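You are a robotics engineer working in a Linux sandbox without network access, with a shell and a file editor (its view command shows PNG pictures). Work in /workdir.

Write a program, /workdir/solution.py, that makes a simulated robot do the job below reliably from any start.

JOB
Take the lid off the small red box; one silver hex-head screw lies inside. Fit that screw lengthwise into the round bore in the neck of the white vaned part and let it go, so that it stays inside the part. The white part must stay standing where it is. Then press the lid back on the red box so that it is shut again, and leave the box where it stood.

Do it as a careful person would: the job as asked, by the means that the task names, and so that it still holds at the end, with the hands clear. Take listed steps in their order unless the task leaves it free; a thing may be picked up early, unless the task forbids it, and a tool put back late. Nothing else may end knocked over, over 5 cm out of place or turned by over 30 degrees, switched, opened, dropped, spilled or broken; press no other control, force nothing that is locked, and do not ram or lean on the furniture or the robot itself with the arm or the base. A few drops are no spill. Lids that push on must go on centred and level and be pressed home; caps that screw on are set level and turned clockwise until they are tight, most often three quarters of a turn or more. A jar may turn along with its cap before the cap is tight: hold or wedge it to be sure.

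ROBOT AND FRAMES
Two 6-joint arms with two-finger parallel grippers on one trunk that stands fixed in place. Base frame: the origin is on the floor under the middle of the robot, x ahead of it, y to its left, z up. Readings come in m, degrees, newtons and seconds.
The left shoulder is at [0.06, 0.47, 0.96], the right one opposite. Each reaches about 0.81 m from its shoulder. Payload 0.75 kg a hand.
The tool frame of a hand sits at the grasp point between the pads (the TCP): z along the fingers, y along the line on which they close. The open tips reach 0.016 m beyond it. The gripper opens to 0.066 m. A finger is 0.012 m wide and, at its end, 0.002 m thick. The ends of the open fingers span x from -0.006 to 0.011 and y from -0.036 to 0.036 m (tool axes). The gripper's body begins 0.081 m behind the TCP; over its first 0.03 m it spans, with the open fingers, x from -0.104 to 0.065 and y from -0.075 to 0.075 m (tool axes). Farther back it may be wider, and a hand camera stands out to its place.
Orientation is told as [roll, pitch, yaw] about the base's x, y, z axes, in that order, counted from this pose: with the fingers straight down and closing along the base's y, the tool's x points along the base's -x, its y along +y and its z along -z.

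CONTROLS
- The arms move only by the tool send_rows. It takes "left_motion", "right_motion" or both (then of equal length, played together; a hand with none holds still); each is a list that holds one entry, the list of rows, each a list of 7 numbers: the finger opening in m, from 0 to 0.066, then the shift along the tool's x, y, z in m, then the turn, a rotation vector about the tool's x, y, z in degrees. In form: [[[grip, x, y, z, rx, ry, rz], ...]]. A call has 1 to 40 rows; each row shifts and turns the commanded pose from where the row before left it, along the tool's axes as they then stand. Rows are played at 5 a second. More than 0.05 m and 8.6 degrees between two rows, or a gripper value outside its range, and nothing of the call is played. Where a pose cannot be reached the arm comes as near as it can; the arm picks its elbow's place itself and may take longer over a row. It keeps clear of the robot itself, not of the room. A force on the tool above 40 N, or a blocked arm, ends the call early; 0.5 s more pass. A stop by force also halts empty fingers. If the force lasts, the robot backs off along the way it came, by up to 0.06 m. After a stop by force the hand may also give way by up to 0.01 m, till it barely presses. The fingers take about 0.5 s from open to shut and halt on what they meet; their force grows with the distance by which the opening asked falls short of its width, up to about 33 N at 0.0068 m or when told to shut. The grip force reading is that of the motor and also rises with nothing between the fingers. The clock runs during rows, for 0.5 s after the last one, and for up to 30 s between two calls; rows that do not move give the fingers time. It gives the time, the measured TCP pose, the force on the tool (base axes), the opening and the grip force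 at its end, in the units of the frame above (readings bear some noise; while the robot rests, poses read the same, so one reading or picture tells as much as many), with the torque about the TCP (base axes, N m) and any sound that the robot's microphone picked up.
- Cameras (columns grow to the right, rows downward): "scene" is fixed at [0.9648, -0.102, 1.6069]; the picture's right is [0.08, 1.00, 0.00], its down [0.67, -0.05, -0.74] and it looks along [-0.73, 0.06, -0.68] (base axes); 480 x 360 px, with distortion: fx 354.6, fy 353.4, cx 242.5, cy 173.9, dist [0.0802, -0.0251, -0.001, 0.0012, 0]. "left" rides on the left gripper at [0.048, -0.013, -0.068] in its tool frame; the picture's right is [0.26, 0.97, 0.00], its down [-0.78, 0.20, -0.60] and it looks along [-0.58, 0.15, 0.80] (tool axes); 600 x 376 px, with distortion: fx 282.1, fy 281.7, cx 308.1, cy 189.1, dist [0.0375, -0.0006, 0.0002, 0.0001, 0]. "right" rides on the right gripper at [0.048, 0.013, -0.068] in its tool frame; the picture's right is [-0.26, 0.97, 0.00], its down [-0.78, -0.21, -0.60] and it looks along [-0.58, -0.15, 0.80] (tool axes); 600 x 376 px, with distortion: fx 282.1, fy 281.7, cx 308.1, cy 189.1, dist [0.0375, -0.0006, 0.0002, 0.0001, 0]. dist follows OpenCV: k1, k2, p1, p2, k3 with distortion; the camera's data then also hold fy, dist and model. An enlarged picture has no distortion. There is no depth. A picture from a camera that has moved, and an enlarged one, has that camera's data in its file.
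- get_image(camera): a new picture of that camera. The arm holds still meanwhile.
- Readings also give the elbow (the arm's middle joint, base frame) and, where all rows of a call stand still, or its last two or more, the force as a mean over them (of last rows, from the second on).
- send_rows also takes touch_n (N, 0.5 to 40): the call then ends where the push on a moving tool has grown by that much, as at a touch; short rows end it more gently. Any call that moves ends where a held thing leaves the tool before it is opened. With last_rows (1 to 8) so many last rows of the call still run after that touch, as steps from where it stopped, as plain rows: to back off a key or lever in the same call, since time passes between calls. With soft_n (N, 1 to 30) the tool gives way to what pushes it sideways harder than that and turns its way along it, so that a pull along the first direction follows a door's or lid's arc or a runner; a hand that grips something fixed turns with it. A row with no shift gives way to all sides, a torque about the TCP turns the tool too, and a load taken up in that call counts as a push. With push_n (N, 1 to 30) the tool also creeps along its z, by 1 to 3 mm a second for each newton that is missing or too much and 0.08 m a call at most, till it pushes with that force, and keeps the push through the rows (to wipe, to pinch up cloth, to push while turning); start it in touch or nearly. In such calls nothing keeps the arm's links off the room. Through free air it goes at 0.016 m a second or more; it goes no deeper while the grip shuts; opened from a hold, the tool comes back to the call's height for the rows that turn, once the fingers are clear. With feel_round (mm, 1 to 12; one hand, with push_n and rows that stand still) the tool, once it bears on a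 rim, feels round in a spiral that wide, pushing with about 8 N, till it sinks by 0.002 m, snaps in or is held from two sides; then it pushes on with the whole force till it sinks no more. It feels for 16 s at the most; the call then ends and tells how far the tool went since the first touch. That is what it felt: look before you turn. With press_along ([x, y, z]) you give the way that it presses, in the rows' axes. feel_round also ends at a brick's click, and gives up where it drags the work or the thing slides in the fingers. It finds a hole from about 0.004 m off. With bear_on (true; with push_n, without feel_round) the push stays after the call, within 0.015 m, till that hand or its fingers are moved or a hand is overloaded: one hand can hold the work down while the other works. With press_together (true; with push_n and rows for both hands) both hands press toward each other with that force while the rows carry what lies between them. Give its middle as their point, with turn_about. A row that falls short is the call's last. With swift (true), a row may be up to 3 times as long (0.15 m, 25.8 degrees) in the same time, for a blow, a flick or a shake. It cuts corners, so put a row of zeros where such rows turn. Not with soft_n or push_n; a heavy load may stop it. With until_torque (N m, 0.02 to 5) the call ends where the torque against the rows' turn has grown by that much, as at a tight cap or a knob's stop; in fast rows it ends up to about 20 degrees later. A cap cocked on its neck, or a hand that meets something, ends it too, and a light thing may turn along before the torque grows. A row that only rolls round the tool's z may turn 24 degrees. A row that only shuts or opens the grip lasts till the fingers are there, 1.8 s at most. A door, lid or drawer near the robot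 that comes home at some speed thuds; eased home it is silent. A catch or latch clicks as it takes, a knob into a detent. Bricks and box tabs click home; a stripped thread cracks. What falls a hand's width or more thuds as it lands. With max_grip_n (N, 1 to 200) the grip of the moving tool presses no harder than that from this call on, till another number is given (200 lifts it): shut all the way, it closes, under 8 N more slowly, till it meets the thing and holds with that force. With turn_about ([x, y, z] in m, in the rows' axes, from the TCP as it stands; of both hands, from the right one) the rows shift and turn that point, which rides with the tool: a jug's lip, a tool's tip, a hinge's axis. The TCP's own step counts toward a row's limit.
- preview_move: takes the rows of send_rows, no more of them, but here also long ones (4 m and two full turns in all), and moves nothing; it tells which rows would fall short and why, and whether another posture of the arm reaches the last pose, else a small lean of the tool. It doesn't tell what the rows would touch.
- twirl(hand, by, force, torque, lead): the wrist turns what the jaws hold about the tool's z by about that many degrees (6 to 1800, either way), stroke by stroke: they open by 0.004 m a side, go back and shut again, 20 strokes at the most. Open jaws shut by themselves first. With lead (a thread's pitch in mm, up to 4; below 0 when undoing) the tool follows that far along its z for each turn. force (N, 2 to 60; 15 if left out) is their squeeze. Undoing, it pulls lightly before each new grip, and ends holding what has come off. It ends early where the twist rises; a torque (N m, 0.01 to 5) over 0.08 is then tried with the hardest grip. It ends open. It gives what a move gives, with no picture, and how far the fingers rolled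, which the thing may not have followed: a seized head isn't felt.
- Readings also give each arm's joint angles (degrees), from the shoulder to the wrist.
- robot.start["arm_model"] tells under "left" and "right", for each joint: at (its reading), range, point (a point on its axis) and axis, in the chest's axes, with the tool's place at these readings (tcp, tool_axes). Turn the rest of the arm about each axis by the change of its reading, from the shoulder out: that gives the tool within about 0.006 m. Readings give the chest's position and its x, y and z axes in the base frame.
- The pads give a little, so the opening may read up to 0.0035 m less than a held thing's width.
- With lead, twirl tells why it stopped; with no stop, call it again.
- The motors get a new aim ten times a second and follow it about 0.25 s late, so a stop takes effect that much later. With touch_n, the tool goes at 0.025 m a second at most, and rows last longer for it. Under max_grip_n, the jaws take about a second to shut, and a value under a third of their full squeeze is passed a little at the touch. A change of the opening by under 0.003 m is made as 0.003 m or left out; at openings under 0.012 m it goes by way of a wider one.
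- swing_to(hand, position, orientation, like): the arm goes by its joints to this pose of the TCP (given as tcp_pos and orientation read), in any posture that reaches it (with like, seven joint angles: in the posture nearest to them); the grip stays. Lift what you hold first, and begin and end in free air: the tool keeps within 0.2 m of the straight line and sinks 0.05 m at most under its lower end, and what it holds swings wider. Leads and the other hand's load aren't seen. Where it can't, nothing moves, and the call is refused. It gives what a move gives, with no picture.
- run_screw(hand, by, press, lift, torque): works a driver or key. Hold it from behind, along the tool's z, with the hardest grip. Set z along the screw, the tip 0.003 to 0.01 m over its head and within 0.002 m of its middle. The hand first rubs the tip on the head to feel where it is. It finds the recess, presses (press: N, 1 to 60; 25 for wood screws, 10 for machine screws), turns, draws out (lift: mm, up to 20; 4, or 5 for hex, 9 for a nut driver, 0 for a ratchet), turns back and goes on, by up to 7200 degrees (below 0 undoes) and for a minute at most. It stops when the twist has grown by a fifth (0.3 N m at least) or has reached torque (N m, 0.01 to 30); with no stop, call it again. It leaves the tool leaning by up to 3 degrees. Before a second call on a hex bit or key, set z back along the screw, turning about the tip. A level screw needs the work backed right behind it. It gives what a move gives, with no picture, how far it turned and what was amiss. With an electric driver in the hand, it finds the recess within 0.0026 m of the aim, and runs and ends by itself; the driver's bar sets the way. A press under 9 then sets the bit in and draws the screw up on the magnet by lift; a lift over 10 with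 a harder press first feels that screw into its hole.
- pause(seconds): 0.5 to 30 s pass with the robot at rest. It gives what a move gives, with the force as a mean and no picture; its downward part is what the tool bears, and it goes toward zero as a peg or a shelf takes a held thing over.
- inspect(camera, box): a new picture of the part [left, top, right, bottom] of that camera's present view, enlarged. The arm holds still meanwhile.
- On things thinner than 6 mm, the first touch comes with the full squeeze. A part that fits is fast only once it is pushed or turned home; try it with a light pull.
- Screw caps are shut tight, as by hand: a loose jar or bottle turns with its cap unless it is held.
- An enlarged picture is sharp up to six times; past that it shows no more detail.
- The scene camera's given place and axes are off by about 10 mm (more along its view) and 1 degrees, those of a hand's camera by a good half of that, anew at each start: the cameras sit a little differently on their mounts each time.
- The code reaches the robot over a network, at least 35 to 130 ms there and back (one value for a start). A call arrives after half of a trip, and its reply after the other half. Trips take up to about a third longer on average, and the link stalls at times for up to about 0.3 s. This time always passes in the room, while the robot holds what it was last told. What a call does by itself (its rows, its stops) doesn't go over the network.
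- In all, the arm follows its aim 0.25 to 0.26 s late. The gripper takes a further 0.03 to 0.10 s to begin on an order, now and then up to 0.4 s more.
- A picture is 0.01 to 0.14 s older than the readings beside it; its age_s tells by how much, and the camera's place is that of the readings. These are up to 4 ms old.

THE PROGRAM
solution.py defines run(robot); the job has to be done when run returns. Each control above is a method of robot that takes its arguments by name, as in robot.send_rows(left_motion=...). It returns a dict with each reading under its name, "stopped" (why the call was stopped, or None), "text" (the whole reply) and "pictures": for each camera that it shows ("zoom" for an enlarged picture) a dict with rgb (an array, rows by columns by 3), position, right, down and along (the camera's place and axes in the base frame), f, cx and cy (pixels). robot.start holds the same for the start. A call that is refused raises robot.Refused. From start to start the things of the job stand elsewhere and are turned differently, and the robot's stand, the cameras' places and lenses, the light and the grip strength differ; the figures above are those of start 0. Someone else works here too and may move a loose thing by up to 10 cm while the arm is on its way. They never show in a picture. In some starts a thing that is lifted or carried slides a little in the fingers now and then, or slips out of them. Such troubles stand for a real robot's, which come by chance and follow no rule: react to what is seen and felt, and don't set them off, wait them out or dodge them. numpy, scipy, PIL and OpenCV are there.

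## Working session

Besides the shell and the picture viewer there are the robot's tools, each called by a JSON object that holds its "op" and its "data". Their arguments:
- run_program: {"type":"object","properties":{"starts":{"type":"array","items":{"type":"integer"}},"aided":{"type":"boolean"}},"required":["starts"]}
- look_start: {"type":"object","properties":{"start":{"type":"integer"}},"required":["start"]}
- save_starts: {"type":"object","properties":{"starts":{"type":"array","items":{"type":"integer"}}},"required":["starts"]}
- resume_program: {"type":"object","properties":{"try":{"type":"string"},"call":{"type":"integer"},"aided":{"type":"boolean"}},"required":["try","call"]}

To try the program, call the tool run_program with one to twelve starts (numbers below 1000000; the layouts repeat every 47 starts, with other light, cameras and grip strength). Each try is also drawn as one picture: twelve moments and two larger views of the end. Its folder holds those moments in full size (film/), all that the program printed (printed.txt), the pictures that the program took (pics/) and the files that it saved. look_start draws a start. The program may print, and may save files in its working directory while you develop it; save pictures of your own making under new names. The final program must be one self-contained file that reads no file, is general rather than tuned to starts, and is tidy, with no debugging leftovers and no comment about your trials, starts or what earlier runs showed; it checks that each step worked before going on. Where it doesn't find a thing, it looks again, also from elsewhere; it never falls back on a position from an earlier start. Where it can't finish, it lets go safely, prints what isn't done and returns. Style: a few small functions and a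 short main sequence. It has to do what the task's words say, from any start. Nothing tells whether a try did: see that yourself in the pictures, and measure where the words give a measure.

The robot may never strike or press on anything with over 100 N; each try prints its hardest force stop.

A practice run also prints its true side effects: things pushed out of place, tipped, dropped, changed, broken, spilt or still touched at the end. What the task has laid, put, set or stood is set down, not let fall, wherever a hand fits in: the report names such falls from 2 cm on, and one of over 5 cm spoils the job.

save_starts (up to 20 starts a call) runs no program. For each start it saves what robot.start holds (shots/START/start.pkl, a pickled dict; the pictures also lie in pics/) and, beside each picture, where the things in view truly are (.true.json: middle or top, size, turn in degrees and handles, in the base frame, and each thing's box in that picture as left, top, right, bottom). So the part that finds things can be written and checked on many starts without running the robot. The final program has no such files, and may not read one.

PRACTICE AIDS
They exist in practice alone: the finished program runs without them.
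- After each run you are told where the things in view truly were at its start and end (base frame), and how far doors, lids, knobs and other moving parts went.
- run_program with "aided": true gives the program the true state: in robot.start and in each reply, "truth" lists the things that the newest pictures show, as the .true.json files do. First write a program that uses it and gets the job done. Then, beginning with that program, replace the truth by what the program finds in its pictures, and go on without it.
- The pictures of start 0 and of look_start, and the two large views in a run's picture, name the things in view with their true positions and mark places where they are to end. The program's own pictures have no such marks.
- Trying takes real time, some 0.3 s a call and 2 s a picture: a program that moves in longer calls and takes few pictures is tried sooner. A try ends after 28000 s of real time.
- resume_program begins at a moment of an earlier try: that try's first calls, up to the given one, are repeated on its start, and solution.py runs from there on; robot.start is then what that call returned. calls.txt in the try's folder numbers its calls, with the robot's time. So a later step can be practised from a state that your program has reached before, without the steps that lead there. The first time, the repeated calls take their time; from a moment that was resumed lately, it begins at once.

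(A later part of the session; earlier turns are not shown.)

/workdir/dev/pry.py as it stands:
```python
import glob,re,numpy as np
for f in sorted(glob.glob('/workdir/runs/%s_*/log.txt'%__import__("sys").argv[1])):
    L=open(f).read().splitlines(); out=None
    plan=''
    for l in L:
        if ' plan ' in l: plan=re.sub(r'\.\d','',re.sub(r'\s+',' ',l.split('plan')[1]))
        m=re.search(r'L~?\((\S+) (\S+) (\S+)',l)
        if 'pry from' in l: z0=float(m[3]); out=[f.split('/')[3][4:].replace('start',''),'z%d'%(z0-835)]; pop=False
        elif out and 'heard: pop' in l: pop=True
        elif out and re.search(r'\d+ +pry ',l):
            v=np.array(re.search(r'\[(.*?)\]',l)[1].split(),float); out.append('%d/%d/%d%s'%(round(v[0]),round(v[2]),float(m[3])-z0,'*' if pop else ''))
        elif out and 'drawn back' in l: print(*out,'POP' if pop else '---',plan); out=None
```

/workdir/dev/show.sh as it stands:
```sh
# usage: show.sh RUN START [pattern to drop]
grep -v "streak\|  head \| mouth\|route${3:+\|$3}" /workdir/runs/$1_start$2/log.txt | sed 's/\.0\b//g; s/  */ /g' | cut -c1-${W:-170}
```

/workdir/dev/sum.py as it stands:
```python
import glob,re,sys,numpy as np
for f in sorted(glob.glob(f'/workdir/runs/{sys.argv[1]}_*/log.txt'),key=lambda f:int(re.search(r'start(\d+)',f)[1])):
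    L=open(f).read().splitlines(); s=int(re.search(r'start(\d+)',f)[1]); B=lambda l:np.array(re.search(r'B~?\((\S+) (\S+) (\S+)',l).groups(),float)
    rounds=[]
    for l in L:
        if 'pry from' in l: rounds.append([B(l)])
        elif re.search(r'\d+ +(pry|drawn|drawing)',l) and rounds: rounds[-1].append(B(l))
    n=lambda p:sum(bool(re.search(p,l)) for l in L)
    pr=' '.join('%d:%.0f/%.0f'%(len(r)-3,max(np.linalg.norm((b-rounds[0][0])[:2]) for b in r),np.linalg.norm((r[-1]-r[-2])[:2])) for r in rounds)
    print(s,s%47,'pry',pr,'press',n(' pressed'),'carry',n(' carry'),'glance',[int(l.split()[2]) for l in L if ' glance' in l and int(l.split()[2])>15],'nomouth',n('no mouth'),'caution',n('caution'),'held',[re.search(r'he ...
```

{"op": "run_program", "data": {"starts": [104,153,115,130,133,136,165,155,150], "aided": true}}

```text
start 104: the program ran to its end; ended at 509 s after 274 calls; force stops 0; side effects: none; picture: runs/128_start104/film.png
truly, at the start (base frame, m): parts box middle [0.372, 0.0, 0.802], turned -90.0 degrees; calibration master middle [0.457, 0.15, 0.86], turned 33.0 degrees; parts box lid middle [0.372, 0.0, 0.835], turned -90.0 degrees; data plug middle [0.6, 0.326, 1.226], turned -120.0 degrees; trigger plug middle [0.609, 0.331, 1.268], turned -120.0 degrees; wing nut middle [0.312, 0.35, 0.79], turned -90.0 degrees; green data cable middle [0.604, 0.391, 1.241]; grey trigger cable middle [0.604, 0.382, 1.27]; swirler casting middle [0.61, -0.085, 0.86], turned 170.0 degrees; swirler casting middle [0.62, 0.055, 0.86], turned -170.0 degrees
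truly, at the end (base frame, m): parts box middle [0.377, 0.001, 0.802], turned -90.0 degrees; calibration master middle [0.457, 0.15, 0.86], turned 33.0 degrees; data plug middle [0.6, 0.326, 1.226], turned -120.0 degrees; green data cable middle [0.604, 0.391, 1.241]; grey trigger cable middle [0.604, 0.382, 1.27]; trigger plug middle [0.609, 0.331, 1.268], turned -120.0 degrees
truly, parts that move: camera box data socket slides from 0 (shut) to 0 (open) mm: -0 at the start, -0 to -0 on the way, -0 at the end
cpu 15 sim 509.1 calls 274 | B(377.0 1.0 802.0 y-90 t0) L~(377.0 1.0 835.0 y-90 t0) S~(459.0 149.0 834.0 y-95 t94) W(457.0 150.0 860.0 y33 t0)

start 153: the program ran to its end; ended at 537 s after 339 calls; force stops 0; side effects: none; picture: runs/128_start153/film.png
truly, at the start (base frame, m): parts box middle [0.48, -0.15, 0.802], turned -90.0 degrees; calibration master middle [0.442, 0.026, 0.86], turned 72.0 degrees; green data cable middle [0.654, 0.341, 1.241]; grey trigger cable middle [0.654, 0.332, 1.27]; trigger plug middle [0.659, 0.281, 1.268], turned -120.0 degrees; parts box lid middle [0.48, -0.15, 0.835], turned -90.0 degrees; spray can button middle [0.655, 0.665, 0.927], slid to -0.0 (shut 0.0, open 0.004); black scanner lead middle [0.762, 0.497, 0.937]; matting spray can middle [0.655, 0.665, 0.848], turned -90.0 degrees; wing nut middle [0.42, 0.2, 0.79], turned -90.0 degrees
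truly, at the end (base frame, m): parts box middle [0.479, -0.148, 0.802], turned -89.0 degrees; calibration master middle [0.442, 0.026, 0.86], turned 72.0 degrees; wing nut middle [0.42, 0.2, 0.79], turned -90.0 degrees; green data cable middle [0.654, 0.341, 1.241]; parts box lid middle [0.479, -0.148, 0.835], turned -90.0 degrees; grey trigger cable middle [0.654, 0.332, 1.27]; trigger plug middle [0.659, 0.281, 1.268], turned -120.0 degrees
truly, parts that move: spray can button slides from 0 (shut) to 4 (open) mm: -0 at the start, -0 to -0 on the way, -0 at the end; camera box data socket slides from 0 (shut) to 0 (open) mm: -0 at the start, -0 to -0 on the way, -0 at the end
cpu 17 sim 537.1 calls 339 | B(479.0 -148.0 802.0 y-89 t0) L(479.0 -148.0 835.0 y-90 t0) S~(443.0 23.0 834.0 y-59 t94) W(442.0 26.0 860.0 y72 t0)

start 115: the program ran to its end; ended at 698 s after 303 calls; force stops 0; side effects: none; picture: runs/128_start115/film.png
truly, at the start (base frame, m): parts box middle [0.41, -0.05, 0.802], turned -90.0 degrees; calibration master middle [0.477, 0.222, 0.86], turned 85.0 degrees; data plug middle [0.55, 0.276, 1.226], turned -120.0 degrees; trigger plug middle [0.559, 0.281, 1.268], turned -120.0 degrees; green data cable middle [0.554, 0.341, 1.241]; grey trigger cable middle [0.554, 0.332, 1.27]; parts box lid middle [0.41, -0.05, 0.835], turned -90.0 degrees; wing nut middle [0.35, 0.3, 0.79], turned -90.0 degrees; swirler casting middle [0.56, -0.135, 0.86], turned 170.0 degrees; swirler casting middle [0.57, 0.005, 0.86], turned -170.0 degrees; scanner box middle [0.705, 0.291, 1.23], turned -120.0 degrees
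truly, at the end (base frame, m): parts box middle [0.411, -0.051, 0.802], turned -91.0 degrees; boxed bolt middle [0.411, -0.02, 0.791], turned 180.0 degrees; calibration master middle [0.477, 0.222, 0.86], turned 85.0 degrees; green data cable middle [0.554, 0.341, 1.241]; data plug middle [0.55, 0.276, 1.226], turned -120.0 degrees; grey trigger cable middle [0.554, 0.332, 1.27]; trigger plug middle [0.559, 0.281, 1.268], turned -120.0 degrees; wing nut middle [0.35, 0.3, 0.79], turned -90.0 degrees; parts box lid middle [0.411, -0.051, 0.835], turned -90.0 degrees
fit_screw: the fingers missed the screw
fit_screw: stopped in row 5 (left hand): the held thing left the tool; the commanded pose is now the measured 
fit_screw: the fingers missed the screw
fit_screw: the fingers missed the screw
fit_screw: the fingers missed the screw
fit_screw: the fingers missed the screw
fit_screw: the fingers missed the screw
Not done: fit_screw
cpu 31 sim 697.5 calls 303 | B(411.0 -51.0 802.0 y-91 t0) L(411.0 -51.0 835.0 y-90 t0) S(411.0 -20.0 791.0 y180 t60) W(477.0 222.0 860.0 y85 t0)

start 130: the program ran to its end; ended at 543 s after 304 calls; force stops 0; side effects: none; picture: runs/128_start130/film.png
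truly, at the start (base frame, m): parts box middle [0.48, -0.106, 0.802], turned -90.0 degrees; calibration master middle [0.467, 0.152, 0.86], turned -89.0 degrees; parts box lid middle [0.48, -0.106, 0.835], turned -90.0 degrees; wing nut middle [0.42, 0.244, 0.79], turned -90.0 degrees
truly, at the end (base frame, m): parts box middle [0.479, -0.108, 0.802], turned -90.0 degrees; calibration master middle [0.467, 0.152, 0.86], turned -89.0 degrees; parts box lid middle [0.479, -0.108, 0.835], turned -90.0 degrees
take_lid_off: the lid did not come off
cpu 13 sim 543.2 calls 302 | B(479.0 -108.0 802.0 y-90 t0) L(479.0 -108.0 835.0 y-90 t0) S~(466.0 149.0 834.0 y-123 t94) W(467.0 152.0 860.0 y-89 t0)

start 133: the program ran to its end; ended at 412 s after 198 calls; force stops 0; side effects: none; picture: runs/128_start133/film.png
truly, at the start (base frame, m): parts box middle [0.38, -0.125, 0.802], turned -90.0 degrees; calibration master middle [0.325, 0.11, 0.86], turned -93.0 degrees; parts box lid middle [0.38, -0.125, 0.835], turned -90.0 degrees; wing nut middle [0.32, 0.225, 0.79], turned -90.0 degrees; swirler casting middle [0.57, 0.005, 0.86], turned -170.0 degrees; swirler casting middle [0.56, -0.135, 0.86], turned 170.0 degrees
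truly, at the end (base frame, m): parts box middle [0.385, -0.126, 0.802], turned -90.0 degrees; calibration master middle [0.325, 0.11, 0.86], turned -93.0 degrees; parts box lid middle [0.385, -0.126, 0.835], turned -89.0 degrees
cpu 15 sim 411.5 calls 198 | B(385.0 -126.0 802.0 y-90 t0) L(385.0 -126.0 835.0 y-89 t0) S~(325.0 106.0 834.0 y-38 t94) W(325.0 110.0 860.0 y-93 t0)

start 136: the program ran to its end; ended at 507 s after 326 calls; force stops 0; side effects: none; picture: runs/128_start136/film.png
truly, at the start (base frame, m): parts box middle [0.43, -0.223, 0.802], turned -90.0 degrees; calibration master middle [0.438, -0.062, 0.86], turned -13.0 degrees; green data cable middle [0.604, 0.341, 1.241]; grey trigger cable middle [0.604, 0.332, 1.27]; data plug middle [0.6, 0.276, 1.226], turned -120.0 degrees; trigger plug middle [0.609, 0.281, 1.268], turned -120.0 degrees; parts box lid middle [0.43, -0.223, 0.835], turned -90.0 degrees; spray can button middle [0.605, 0.665, 0.927], slid to -0.0 (shut 0.0, open 0.004)
truly, at the end (base frame, m): parts box middle [0.427, -0.222, 0.802], turned -90.0 degrees; calibration master middle [0.438, -0.062, 0.86], turned -13.0 degrees; parts box lid middle [0.427, -0.222, 0.835], turned 90.0 degrees; green data cable middle [0.604, 0.341, 1.241]; data plug middle [0.6, 0.276, 1.226], turned -120.0 degrees; grey trigger cable middle [0.604, 0.332, 1.27]; trigger plug middle [0.609, 0.281, 1.268], turned -120.0 degrees; wing nut middle [0.37, 0.127, 0.79], turned -90.0 degrees
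truly, parts that move: spray can button slides from 0 (shut) to 4 (open) mm: -0 at the start, -0 to -0 on the way, -0 at the end; camera box data socket slides from 0 (shut) to 0 (open) mm: -0 at the start, -0 to -0 on the way, -0 at the end
cpu 15 sim 507.4 calls 326 | B(427.0 -222.0 802.0 y-90 t0) L(427.0 -222.0 835.0 y90 t0) S~(439.0 -63.0 834.0 y-92 t94) W(438.0 -62.0 860.0 y-13 t0)

start 165: the program ran to its end; ended at 468 s after 227 calls; force stops 0; side effects: none; picture: runs/128_start165/film.png
truly, at the start (base frame, m): parts box middle [0.43, -0.004, 0.802], turned -90.0 degrees; calibration master middle [0.42, 0.24, 0.86], turned -23.0 degrees; data plug middle [0.6, 0.276, 1.226], turned -120.0 degrees; parts box lid middle [0.43, -0.004, 0.835], turned -90.0 degrees; trigger plug middle [0.609, 0.281, 1.268], turned -120.0 degrees; green data cable middle [0.604, 0.341, 1.241]; grey trigger cable middle [0.604, 0.332, 1.27]; wing nut middle [0.37, 0.346, 0.79], turned -90.0 degrees; swirler casting middle [0.61, -0.135, 0.86], turned 170.0 degrees; swirler casting middle [0.62, 0.005, 0.86], turned -170.0 degrees
truly, at the end (base frame, m): parts box middle [0.437, 0.002, 0.802], turned -88.0 degrees; calibration master middle [0.488, 0.269, 0.86], turned -23.0 degrees; wing nut middle [0.37, 0.346, 0.79], turned -90.0 degrees; green data cable middle [0.604, 0.341, 1.241]; data plug middle [0.6, 0.276, 1.226], turned -120.0 degrees; grey trigger cable middle [0.604, 0.332, 1.27]; trigger plug middle [0.609, 0.281, 1.268], turned -120.0 degrees
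truly, parts that move: camera box data socket slides from 0 (shut) to 0 (open) mm: -0 at the start, -0 to -0 on the way, -0 at the end; camera box trigger socket slides from 0 (shut) to 0 (open) mm: 0 at the start, 0 to 0 on the way, 0 at the end; spray can button slides from 0 (shut) to 4 (open) mm: -0 at the start, -0 to -0 on the way, -0 at the end
fit_screw: something has moved beside the white part
cpu 23 sim 467.9 calls 227 | B(437.0 2.0 802.0 y-88 t0) L~(437.0 2.0 835.0 y-88 t0) S~(487.0 272.0 834.0 y88 t94) W(488.0 269.0 860.0 y-23 t0)

start 155: the program ran to its end; ended at 455 s after 237 calls; force stops 0; side effects: none; picture: runs/128_start155/film.png
truly, at the start (base frame, m): parts box middle [0.43, -0.016, 0.802], turned -90.0 degrees; calibration master middle [0.494, 0.152, 0.86], turned 61.0 degrees; data plug middle [0.6, 0.226, 1.226], turned -120.0 degrees; parts box lid middle [0.43, -0.016, 0.835], turned -90.0 degrees; green data cable middle [0.604, 0.291, 1.241]; trigger plug middle [0.609, 0.231, 1.268], turned -120.0 degrees; camera box data socket middle [0.629, 0.209, 1.226], slid to -0.0 (shut 0.0, open 0.0); grey trigger cable middle [0.604, 0.282, 1.27]; wing nut middle [0.37, 0.334, 0.79], turned -90.0 degrees; swirler casting middle [0.62, -0.045, 0.86], turned -170.0 degrees; swirler casting middle [0.61, -0.185, 0.86], turned 170.0 degrees
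truly, at the end (base frame, m): parts box middle [0.433, -0.017, 0.802], turned -89.0 degrees; calibration master middle [0.494, 0.152, 0.86], turned 61.0 degrees; wing nut middle [0.37, 0.334, 0.79], turned -90.0 degrees; green data cable middle [0.604, 0.291, 1.241]; data plug middle [0.6, 0.226, 1.226], turned -120.0 degrees; grey trigger cable middle [0.604, 0.282, 1.27]; trigger plug middle [0.609, 0.231, 1.268], turned -120.0 degrees; camera box data socket middle [0.629, 0.209, 1.226], slid to -0.0 (shut 0.0, open 0.0)
truly, parts that move: camera box data socket slides from 0 (shut) to 0 (open) mm: -0 at the start, -0 to -0 on the way, -0 at the end
cpu 13 sim 454.8 calls 237 | B(433.0 -17.0 802.0 y-89 t0) L~(433.0 -17.0 835.0 y-90 t0) S~(493.0 153.0 834.0 y74 t94) W(494.0 152.0 860.0 y61 t0)

start 150: the program ran to its end; ended at 576 s after 341 calls; force stops 0; side effects: none; picture: runs/128_start150/film.png
truly, at the start (base frame, m): parts box middle [0.48, -0.099, 0.802], turned -90.0 degrees; calibration master middle [0.503, 0.1, 0.86], turned 89.0 degrees; parts box lid middle [0.48, -0.099, 0.835], turned -90.0 degrees; wing nut middle [0.42, 0.251, 0.79], turned -90.0 degrees
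truly, at the end (base frame, m): parts box middle [0.481, -0.098, 0.802], turned -90.0 degrees; calibration master middle [0.513, 0.046, 0.86], turned 89.0 degrees; wing nut middle [0.42, 0.251, 0.79], turned -90.0 degrees; data plug middle [0.65, 0.426, 1.226], turned -120.0 degrees; green data cable middle [0.654, 0.491, 1.241]; trigger plug middle [0.659, 0.431, 1.268], turned -120.0 degrees; grey trigger cable middle [0.655, 0.482, 1.27]; parts box lid middle [0.481, -0.098, 0.835], turned -90.0 degrees
take_lid_off: something has moved beside the white part
fit_screw: stopped in row 5 (right hand): the held thing left the tool; the commanded pose is now the measured
cpu 18 sim 576.4 calls 341 | B(481.0 -98.0 802.0 y-90 t0) L(481.0 -98.0 835.0 y-90 t0) S~(514.0 46.0 834.0 y-158 t94) W(513.0 46.0 860.0 y89 t0)
```

```bash
cd /workdir; python3 dev/pry.py 128; python3 dev/sum.py 128
```

```text
104 z11 7/2/-1* POP  left [ 33 38 109 -72 -55 122] 70 12
115 z5 0/-3/0 8/1/1* POP  right [ 45 35 110 -47. -38 -41] 66 0
130 z6 0/-1/1 6/7/1 10/13/4 14/18/9 16/19/9 16/19/10 20/19/10 20/20/11 23/20/11 23/20/11 ---  right [ 55 45 85 44 -16 -82] 62 0
130 z2 4/4/0 7/9/0 10/10/1 11/11/1 14/11/1 13/12/2 18/14/3 17/14/4 20/17/5 20/16/6 ---  right [ 55 45 85 44 -16 -82] 62 0
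130 z3 4/2/0 9/4/0 11/6/0 13/9/1 17/9/1 19/8/1 27/12/3 27/12/4 33/15/6 ---  right [ 55 45 85 44 -16 -82] 62 0
130 z5 3/2/0 8/4/1 11/6/1 13/8/3* POP  right [ 55 45 86 43 -17 -81] 62 0
133 z6 0/3/0 13/4/1* POP  right [ 41 62. 56 77 70. -24. ] 70 12
136 z4 -2/-3/0 1/2/1 5/8/1 8/13/3* POP  right [ 71 57 66 69 -29 -145] 70 12
150 z7 0/-1/0 5/4/1 11/10/1* POP  right [ 53 42 98 -2 -31 91] 70 12
153 z8 4/9/0 8/16/2 12/18/5 16/21/8 23/17/9* POP  right [ 68 57 65 78 -36 -150] 70 0
155 z8 1/0/0 4/0/1 9/3/1 11/4/1 13/10/1 16/15/5 19/14/7* POP  left [ 28 41 101 -79 -57 128] 70 12
165 z10 2/0/0 13/4/1* POP  left [ 29 42 99 -80 -56 130] 70 12
104 10 pry 1:6/0 press 2 carry 1 glance [24] nomouth 0 caution 0 held ['[-1.7,-0.5,-1.,]'] trouble 0
115 21 pry 2:10/0 press 1 carry 2 glance [] nomouth 0 caution 0 held ['[-0.6,0.,-5.6]'] trouble 7
130 36 pry 10:22/21 10:18/20 9:32/28 4:14/0 press 1 carry 2 glance [] nomouth 0 caution 0 held ['[,1.1,0.,-0.2]'] trouble 1
133 39 pry 2:14/1 press 1 carry 1 glance [16] nomouth 0 caution 0 held ['[,1.,,0.1,-0.1]'] trouble 0
136 42 pry 4:6/0 press 2 carry 2 glance [] nomouth 0 caution 0 held ['[-1.9,0.6,-0.7]'] trouble 0
150 9 pry 3:11/0 press 1 carry 3 glance [176] nomouth 0 caution 0 held ['[-0.7,-0.2,-1.1]'] trouble 2
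153 12 pry 5:12/0 press 5 carry 2 glance [] nomouth 0 caution 0 held ['[-2.1,-0.1,-0.1]'] trouble 0
155 14 pry 7:23/0 press 1 carry 1 glance [] nomouth 0 caution 0 held ['[-0.4,0.2,-1.2]'] trouble 0
165 24 pry 2:10/0 press 1 carry 0 glance [93] nomouth 0 caution 0 held ['[-3.2,0.,-8.4]'] trouble 1
```

```bash
cd /workdir; W=200 bash dev/show.sh 128 115 | sed -n '/done take_lid/,/Not done/p'; W=150 bash dev/show.sh 128 153 | sed -n '/held lid/,/done put_lid/p'
```

```text
106 done take_lid_off B(384 -57 802 y-89 t0) L(382 -211 790 y-90 t0) W(477 222 860 y85 t0)
108 screw True [ 1.2 14.8] -3.5 B(384 -57 802 y-89 t0) L(382 -211 790 y-90 t0) S(384 -41 793 y-90 t0) W(477 222 860 y85 t0)
111 located box left [4.9 0.7] -0.6 [ 0.1 0.1 -0. -0.1 -0.3 -0.1] ('off', array([ 0.2, -3.5]))
118 at screw left -0.015540867563370465 -0.28 [ 1.1 -1.6 3. ] B(384 -57 802 y-89 t0) L(382 -211 790 y-90 t0) S(384 -41 793 y-90 t0) W(477 222 860 y85 t0)
120 gripped screw 0 B(385 -57 802 y-89 t0) L(382 -211 790 y-90 t0) S(386 -41 793 y-89 t0) W(477 222 860 y85 t0)
fit_screw: the fingers missed the screw
120 B(385 -57 802 y-89 t0) L(382 -211 790 y-90 t0) S(386 -41 793 y-89 t0) W(477 222 860 y85 t0)
127 done clear_hands B(384 -56 802 y-89 t0) L(382 -211 790 y-90 t0) S(384 -40 793 y-89 t0) W(477 222 860 y85 t0)
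129 screw True [ 0.9 14.3] -1.9 B(384 -56 802 y-89 t0) L(382 -211 790 y-90 t0) S(384 -40 793 y-89 t0) W(477 222 860 y85 t0)
132 located box left [4.2 0.7] -0.3 [ 0.1 0.1 -0. -0.2 -0.2 -0.1] ('off', array([ 0.1, -2.9]))
139 at screw left -0.015540867563370465 -0.28 [ 0.4 1. -0.4] B(384 -56 802 y-89 t0) L(382 -211 790 y-90 t0) S(384 -40 793 y-89 t0) W(477 222 860 y85 t0)
141 gripped screw 0.0084 B(384 -56 802 y-89 t0) L(382 -211 790 y-90 t0) S(386 -40 793 y-92 t1) W(477 222 860 y85 t0)
 TEXT 143 stopped in row 5 (left hand): the held thing left the tool; the commanded pose is now the measured one
fit_screw: stopped in row 5 (left hand): the held thing left the tool; the commanded pose is now the measured one
143 B(383 -54 802 y-87 t0) L(382 -211 790 y-90 t0) S(376 -17 791 y164 t60) W(477 222 860 y85 t0)
147 done clear_hands B(383 -54 802 y-87 t0) L(382 -211 790 y-90 t0) S(376 -17 791 y164 t60) W(477 222 860 y85 t0)
149 screw True [-2.8 35.6] 76.4 B(383 -54 802 y-87 t0) L(382 -211 790 y-90 t0) S(376 -17 791 y164 t60) W(477 222 860 y85 t0)
153 located box right [ 0.6 -2.4] 1 [ 0. -0.3 0.1 -1.4 0.4 0.2] ('off', array([-2.8, -7. ]))
158 at screw right -0.013212167151935844 0.14 [1.9 2.3 2.4] B(383 -50 802 y-87 t0) L(382 -211 790 y-90 t0) S(377 -12 791 y164 t60) W(477 222 860 y85 t0)
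160 gripped screw 0.016 B(383 -51 802 y-87 t0) L(382 -211 790 y-90 t0) S(377 -10 792 y168 t59) W(477 222 860 y85 t0)
fit_screw: the fingers missed the screw
160 B(383 -51 802 y-87 t0) L(382 -211 790 y-90 t0) S(377 -10 792 y168 t59) W(477 222 860 y85 t0)
168 done clear_hands B(383 -51 802 y-87 t0) L(382 -211 790 y-90 t0) S(377 -11 791 y168 t60) W(477 222 860 y85 t0)
170 screw True [-2.3 36.9] 78.5 B(383 -51 802 y-87 t0) L(382 -211 790 y-90 t0) S(377 -11 791 y168 t60) W(477 222 860 y85 t0)
174 located box right [8. 1.7] 0.2 [ 0.1 0.4 -0.1 0.2 -0.8 -0.3] ('off', array([ 3.6, -2. ]))
179 at screw right -0.012 0 [ 0. -0.8 -0.4] B(382 -51 802 y-87 t0) L(382 -211 790 y-90 t0) S(376 -10 791 y172 t60) W(477 222 860 y85 t0)
181 gripped screw 0.0158 B(382 -52 802 y-88 t0) L(382 -211 790 y-90 t0) S(376 -8 792 y169 t53) W(477 222 860 y85 t0)
fit_screw: the fingers missed the screw
181 B(382 -52 802 y-88 t0) L(382 -211 790 y-90 t0) S(376 -8 792 y169 t53) W(477 222 860 y85 t0)
189 done clear_hands B(382 -52 802 y-88 t0) L(382 -211 790 y-90 t0) S(376 -9 791 y167 t60) W(477 222 860 y85 t0)
191 screw True [-2. 40.7] 79.9 B(382 -52 802 y-88 t0) L(382 -211 790 y-90 t0) S(376 -9 791 y167 t60) W(477 222 860 y85 t0)
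195 located box right [2.1 2. ] 0.9 [ 0. 0.6 -0.4 0.9 0.3 -1.8] ('off', array([ 1. , -0.5]))
202 at screw right -0.012 0 [0.5 1.2 1.4] B(384 -40 802 y-89 t0) L(382 -211 790 y-90 t0) S(378 3 791 y171 t60) W(477 222 860 y85 t0)
204 gripped screw 0 B(385 -38 802 y-89 t0) L(382 -211 790 y-90 t0) S(380 7 791 y171 t60) W(477 222 860 y85 t0)
fit_screw: the fingers missed the screw
204 B(385 -38 802 y-89 t0) L(382 -211 790 y-90 t0) S(380 7 791 y171 t60) W(477 222 860 y85 t0)
212 done clear_hands B(385 -38 802 y-89 t0) L(382 -211 790 y-90 t0) S(380 7 791 y172 t60) W(477 222 860 y85 t0)
214 screw True [-2.2 42.4] 87 B(385 -38 802 y-89 t0) L(382 -211 790 y-90 t0) S(380 7 791 y172 t60) W(477 222 860 y85 t0)
218 located box right [2.3 3.6] 1.9 [-0. 0.6 -0.1 1.6 0.3 -2.8] ('off', array([ 0.4, -0.1]))
225 at screw right -0.012 0 [-0.3 0.3 0.5] B(387 -25 802 y-88 t0) L(382 -211 790 y-90 t0) S(380 19 791 y176 t60) W(477 222 860 y85 t0)
227 gripped screw 0 B(388 -23 802 y-87 t0) L(382 -211 790 y-90 t0) S(381 21 791 y178 t60) W(477 222 860 y85 t0)
fit_screw: the fingers missed the screw
227 B(388 -23 802 y-87 t0) L(382 -211 790 y-90 t0) S(381 21 791 y178 t60) W(477 222 860 y85 t0)
235 done clear_hands B(389 -21 802 y-87 t0) L(382 -211 790 y-90 t0) S(381 22 791 y179 t60) W(477 222 860 y85 t0)
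237 screw True [-5.3 41.9] 89.6 B(389 -21 802 y-87 t0) L(382 -211 790 y-90 t0) S(381 22 791 y179 t60) W(477 222 860 y85 t0)
241 located box right [14.1 5.1] 1.6 [ 0.1 0.5 -0.1 0.9 0.3 -2.5] ('off', array([-2.3, -0.6]))
248 at screw right -0.012 0 [ 0.2 -1. -0.3] B(388 -10 802 y-86 t0) L(382 -211 790 y-90 t0) S(380 33 791 y179 t60) W(477 222 860 y85 t0)
250 gripped screw 0 B(389 -9 802 y-86 t0) L(382 -211 790 y-90 t0) S(381 34 791 y180 t60) W(477 222 860 y85 t0)
fit_screw: the fingers missed the screw
250 B(389 -9 802 y-86 t0) L(382 -211 790 y-90 t0) S(381 34 791 y180 t60) W(477 222 860 y85 t0)
258 done clear_hands B(389 -9 802 y-86 t0) L(382 -211 790 y-90 t0) S(381 34 791 y180 t60) W(477 222 860 y85 t0)
Not done: fit_screw
219 held lid [-2.1 -0.1 -0.1] [ 0.2 -0.3 0. ] [0.1 0.2 0.3]
222 landed [ 1. 2.7 -2.2] B(491 -157 802 y-32 t0) L(492 -154 835 y-32 t0) S~(443
225 pressed 14 [ 0.8 2.8 -2.7] B(491 -157 802 y-32 t0) L(491 -154 835 y-32 t0) S~(443
242 rim [ 4.5 -1.4] 1.3 [-2.7 -0.8 -0.7] [1. 0.1 0.7] 90 [0.1 0.4 0.5] ('true', array([3.9, 1.3]), 0, 0)
246 landed [-0.1 1.5 -2.5] B(491 -157 802 y-32 t0) L(489 -154 835 y-33 t0) S~(443
249 pressed 14 [-0.2 1.5 -2.9] B(491 -157 802 y-32 t0) L(489 -154 835 y-33 t0) S~(443
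260 rim [1.5 2.1] -1.9 [-3.4 1.9 -0.4] [ 0.2 0.9 -1.9] 113 [0.1 0.3 0.5] ('true', array([2.2, 3.9]), -1, 0)
264 landed [ 1.8 1.6 -1.4] B(491 -157 802 y-32 t0) L(492 -154 836 y-31 t0) S~(443
267 pressed 14 [ 1.3 1.3 -2.8] B(491 -157 802 y-32 t0) L(491 -154 835 y-31 t0) S~(443
272 rim [ 5.2 -2. ] 0.6 [-1.7 1.4 0.6] [0.1 0.2 1.3] 144 [0.1 0.2 0.4] ('true', array([3.1, 0.7]), 1, 0)
276 landed [-0.1 1.4 -2.2] B(493 -155 802 y-32 t0) L(488 -155 835 y-32 t0) S~(443
279 pressed 14 [-0.3 1.6 -2.7] B(492 -155 802 y-32 t0) L(487 -155 835 y-32 t0) S~(443
286 rim [-0.3 1.4] 1.2 [-4.9 3.4 0.1] [-0.2 -0.9 2.4] 109 [0.2 0.5 0.7] ('true', array([-1.8, 4.8]), 0, 0)
290 landed [ 2. 1. -0.9] B(492 -154 802 y-32 t0) L(492 -153 836 y-33 t0) S~(443
 TEXT 292 heard: snap
292 pressed 14 [ 2.2 0.7 -2.1] B(492 -153 802 y-32 t0) L(492 -153 835 y-33 t0) S~(443
295 done put_lid_on B(491 -153 802 y-32 t0) L(491 -153 835 y-33 t0) S~(443 23 834 y-59 t94) W(442 26 860 y72 t0)
```

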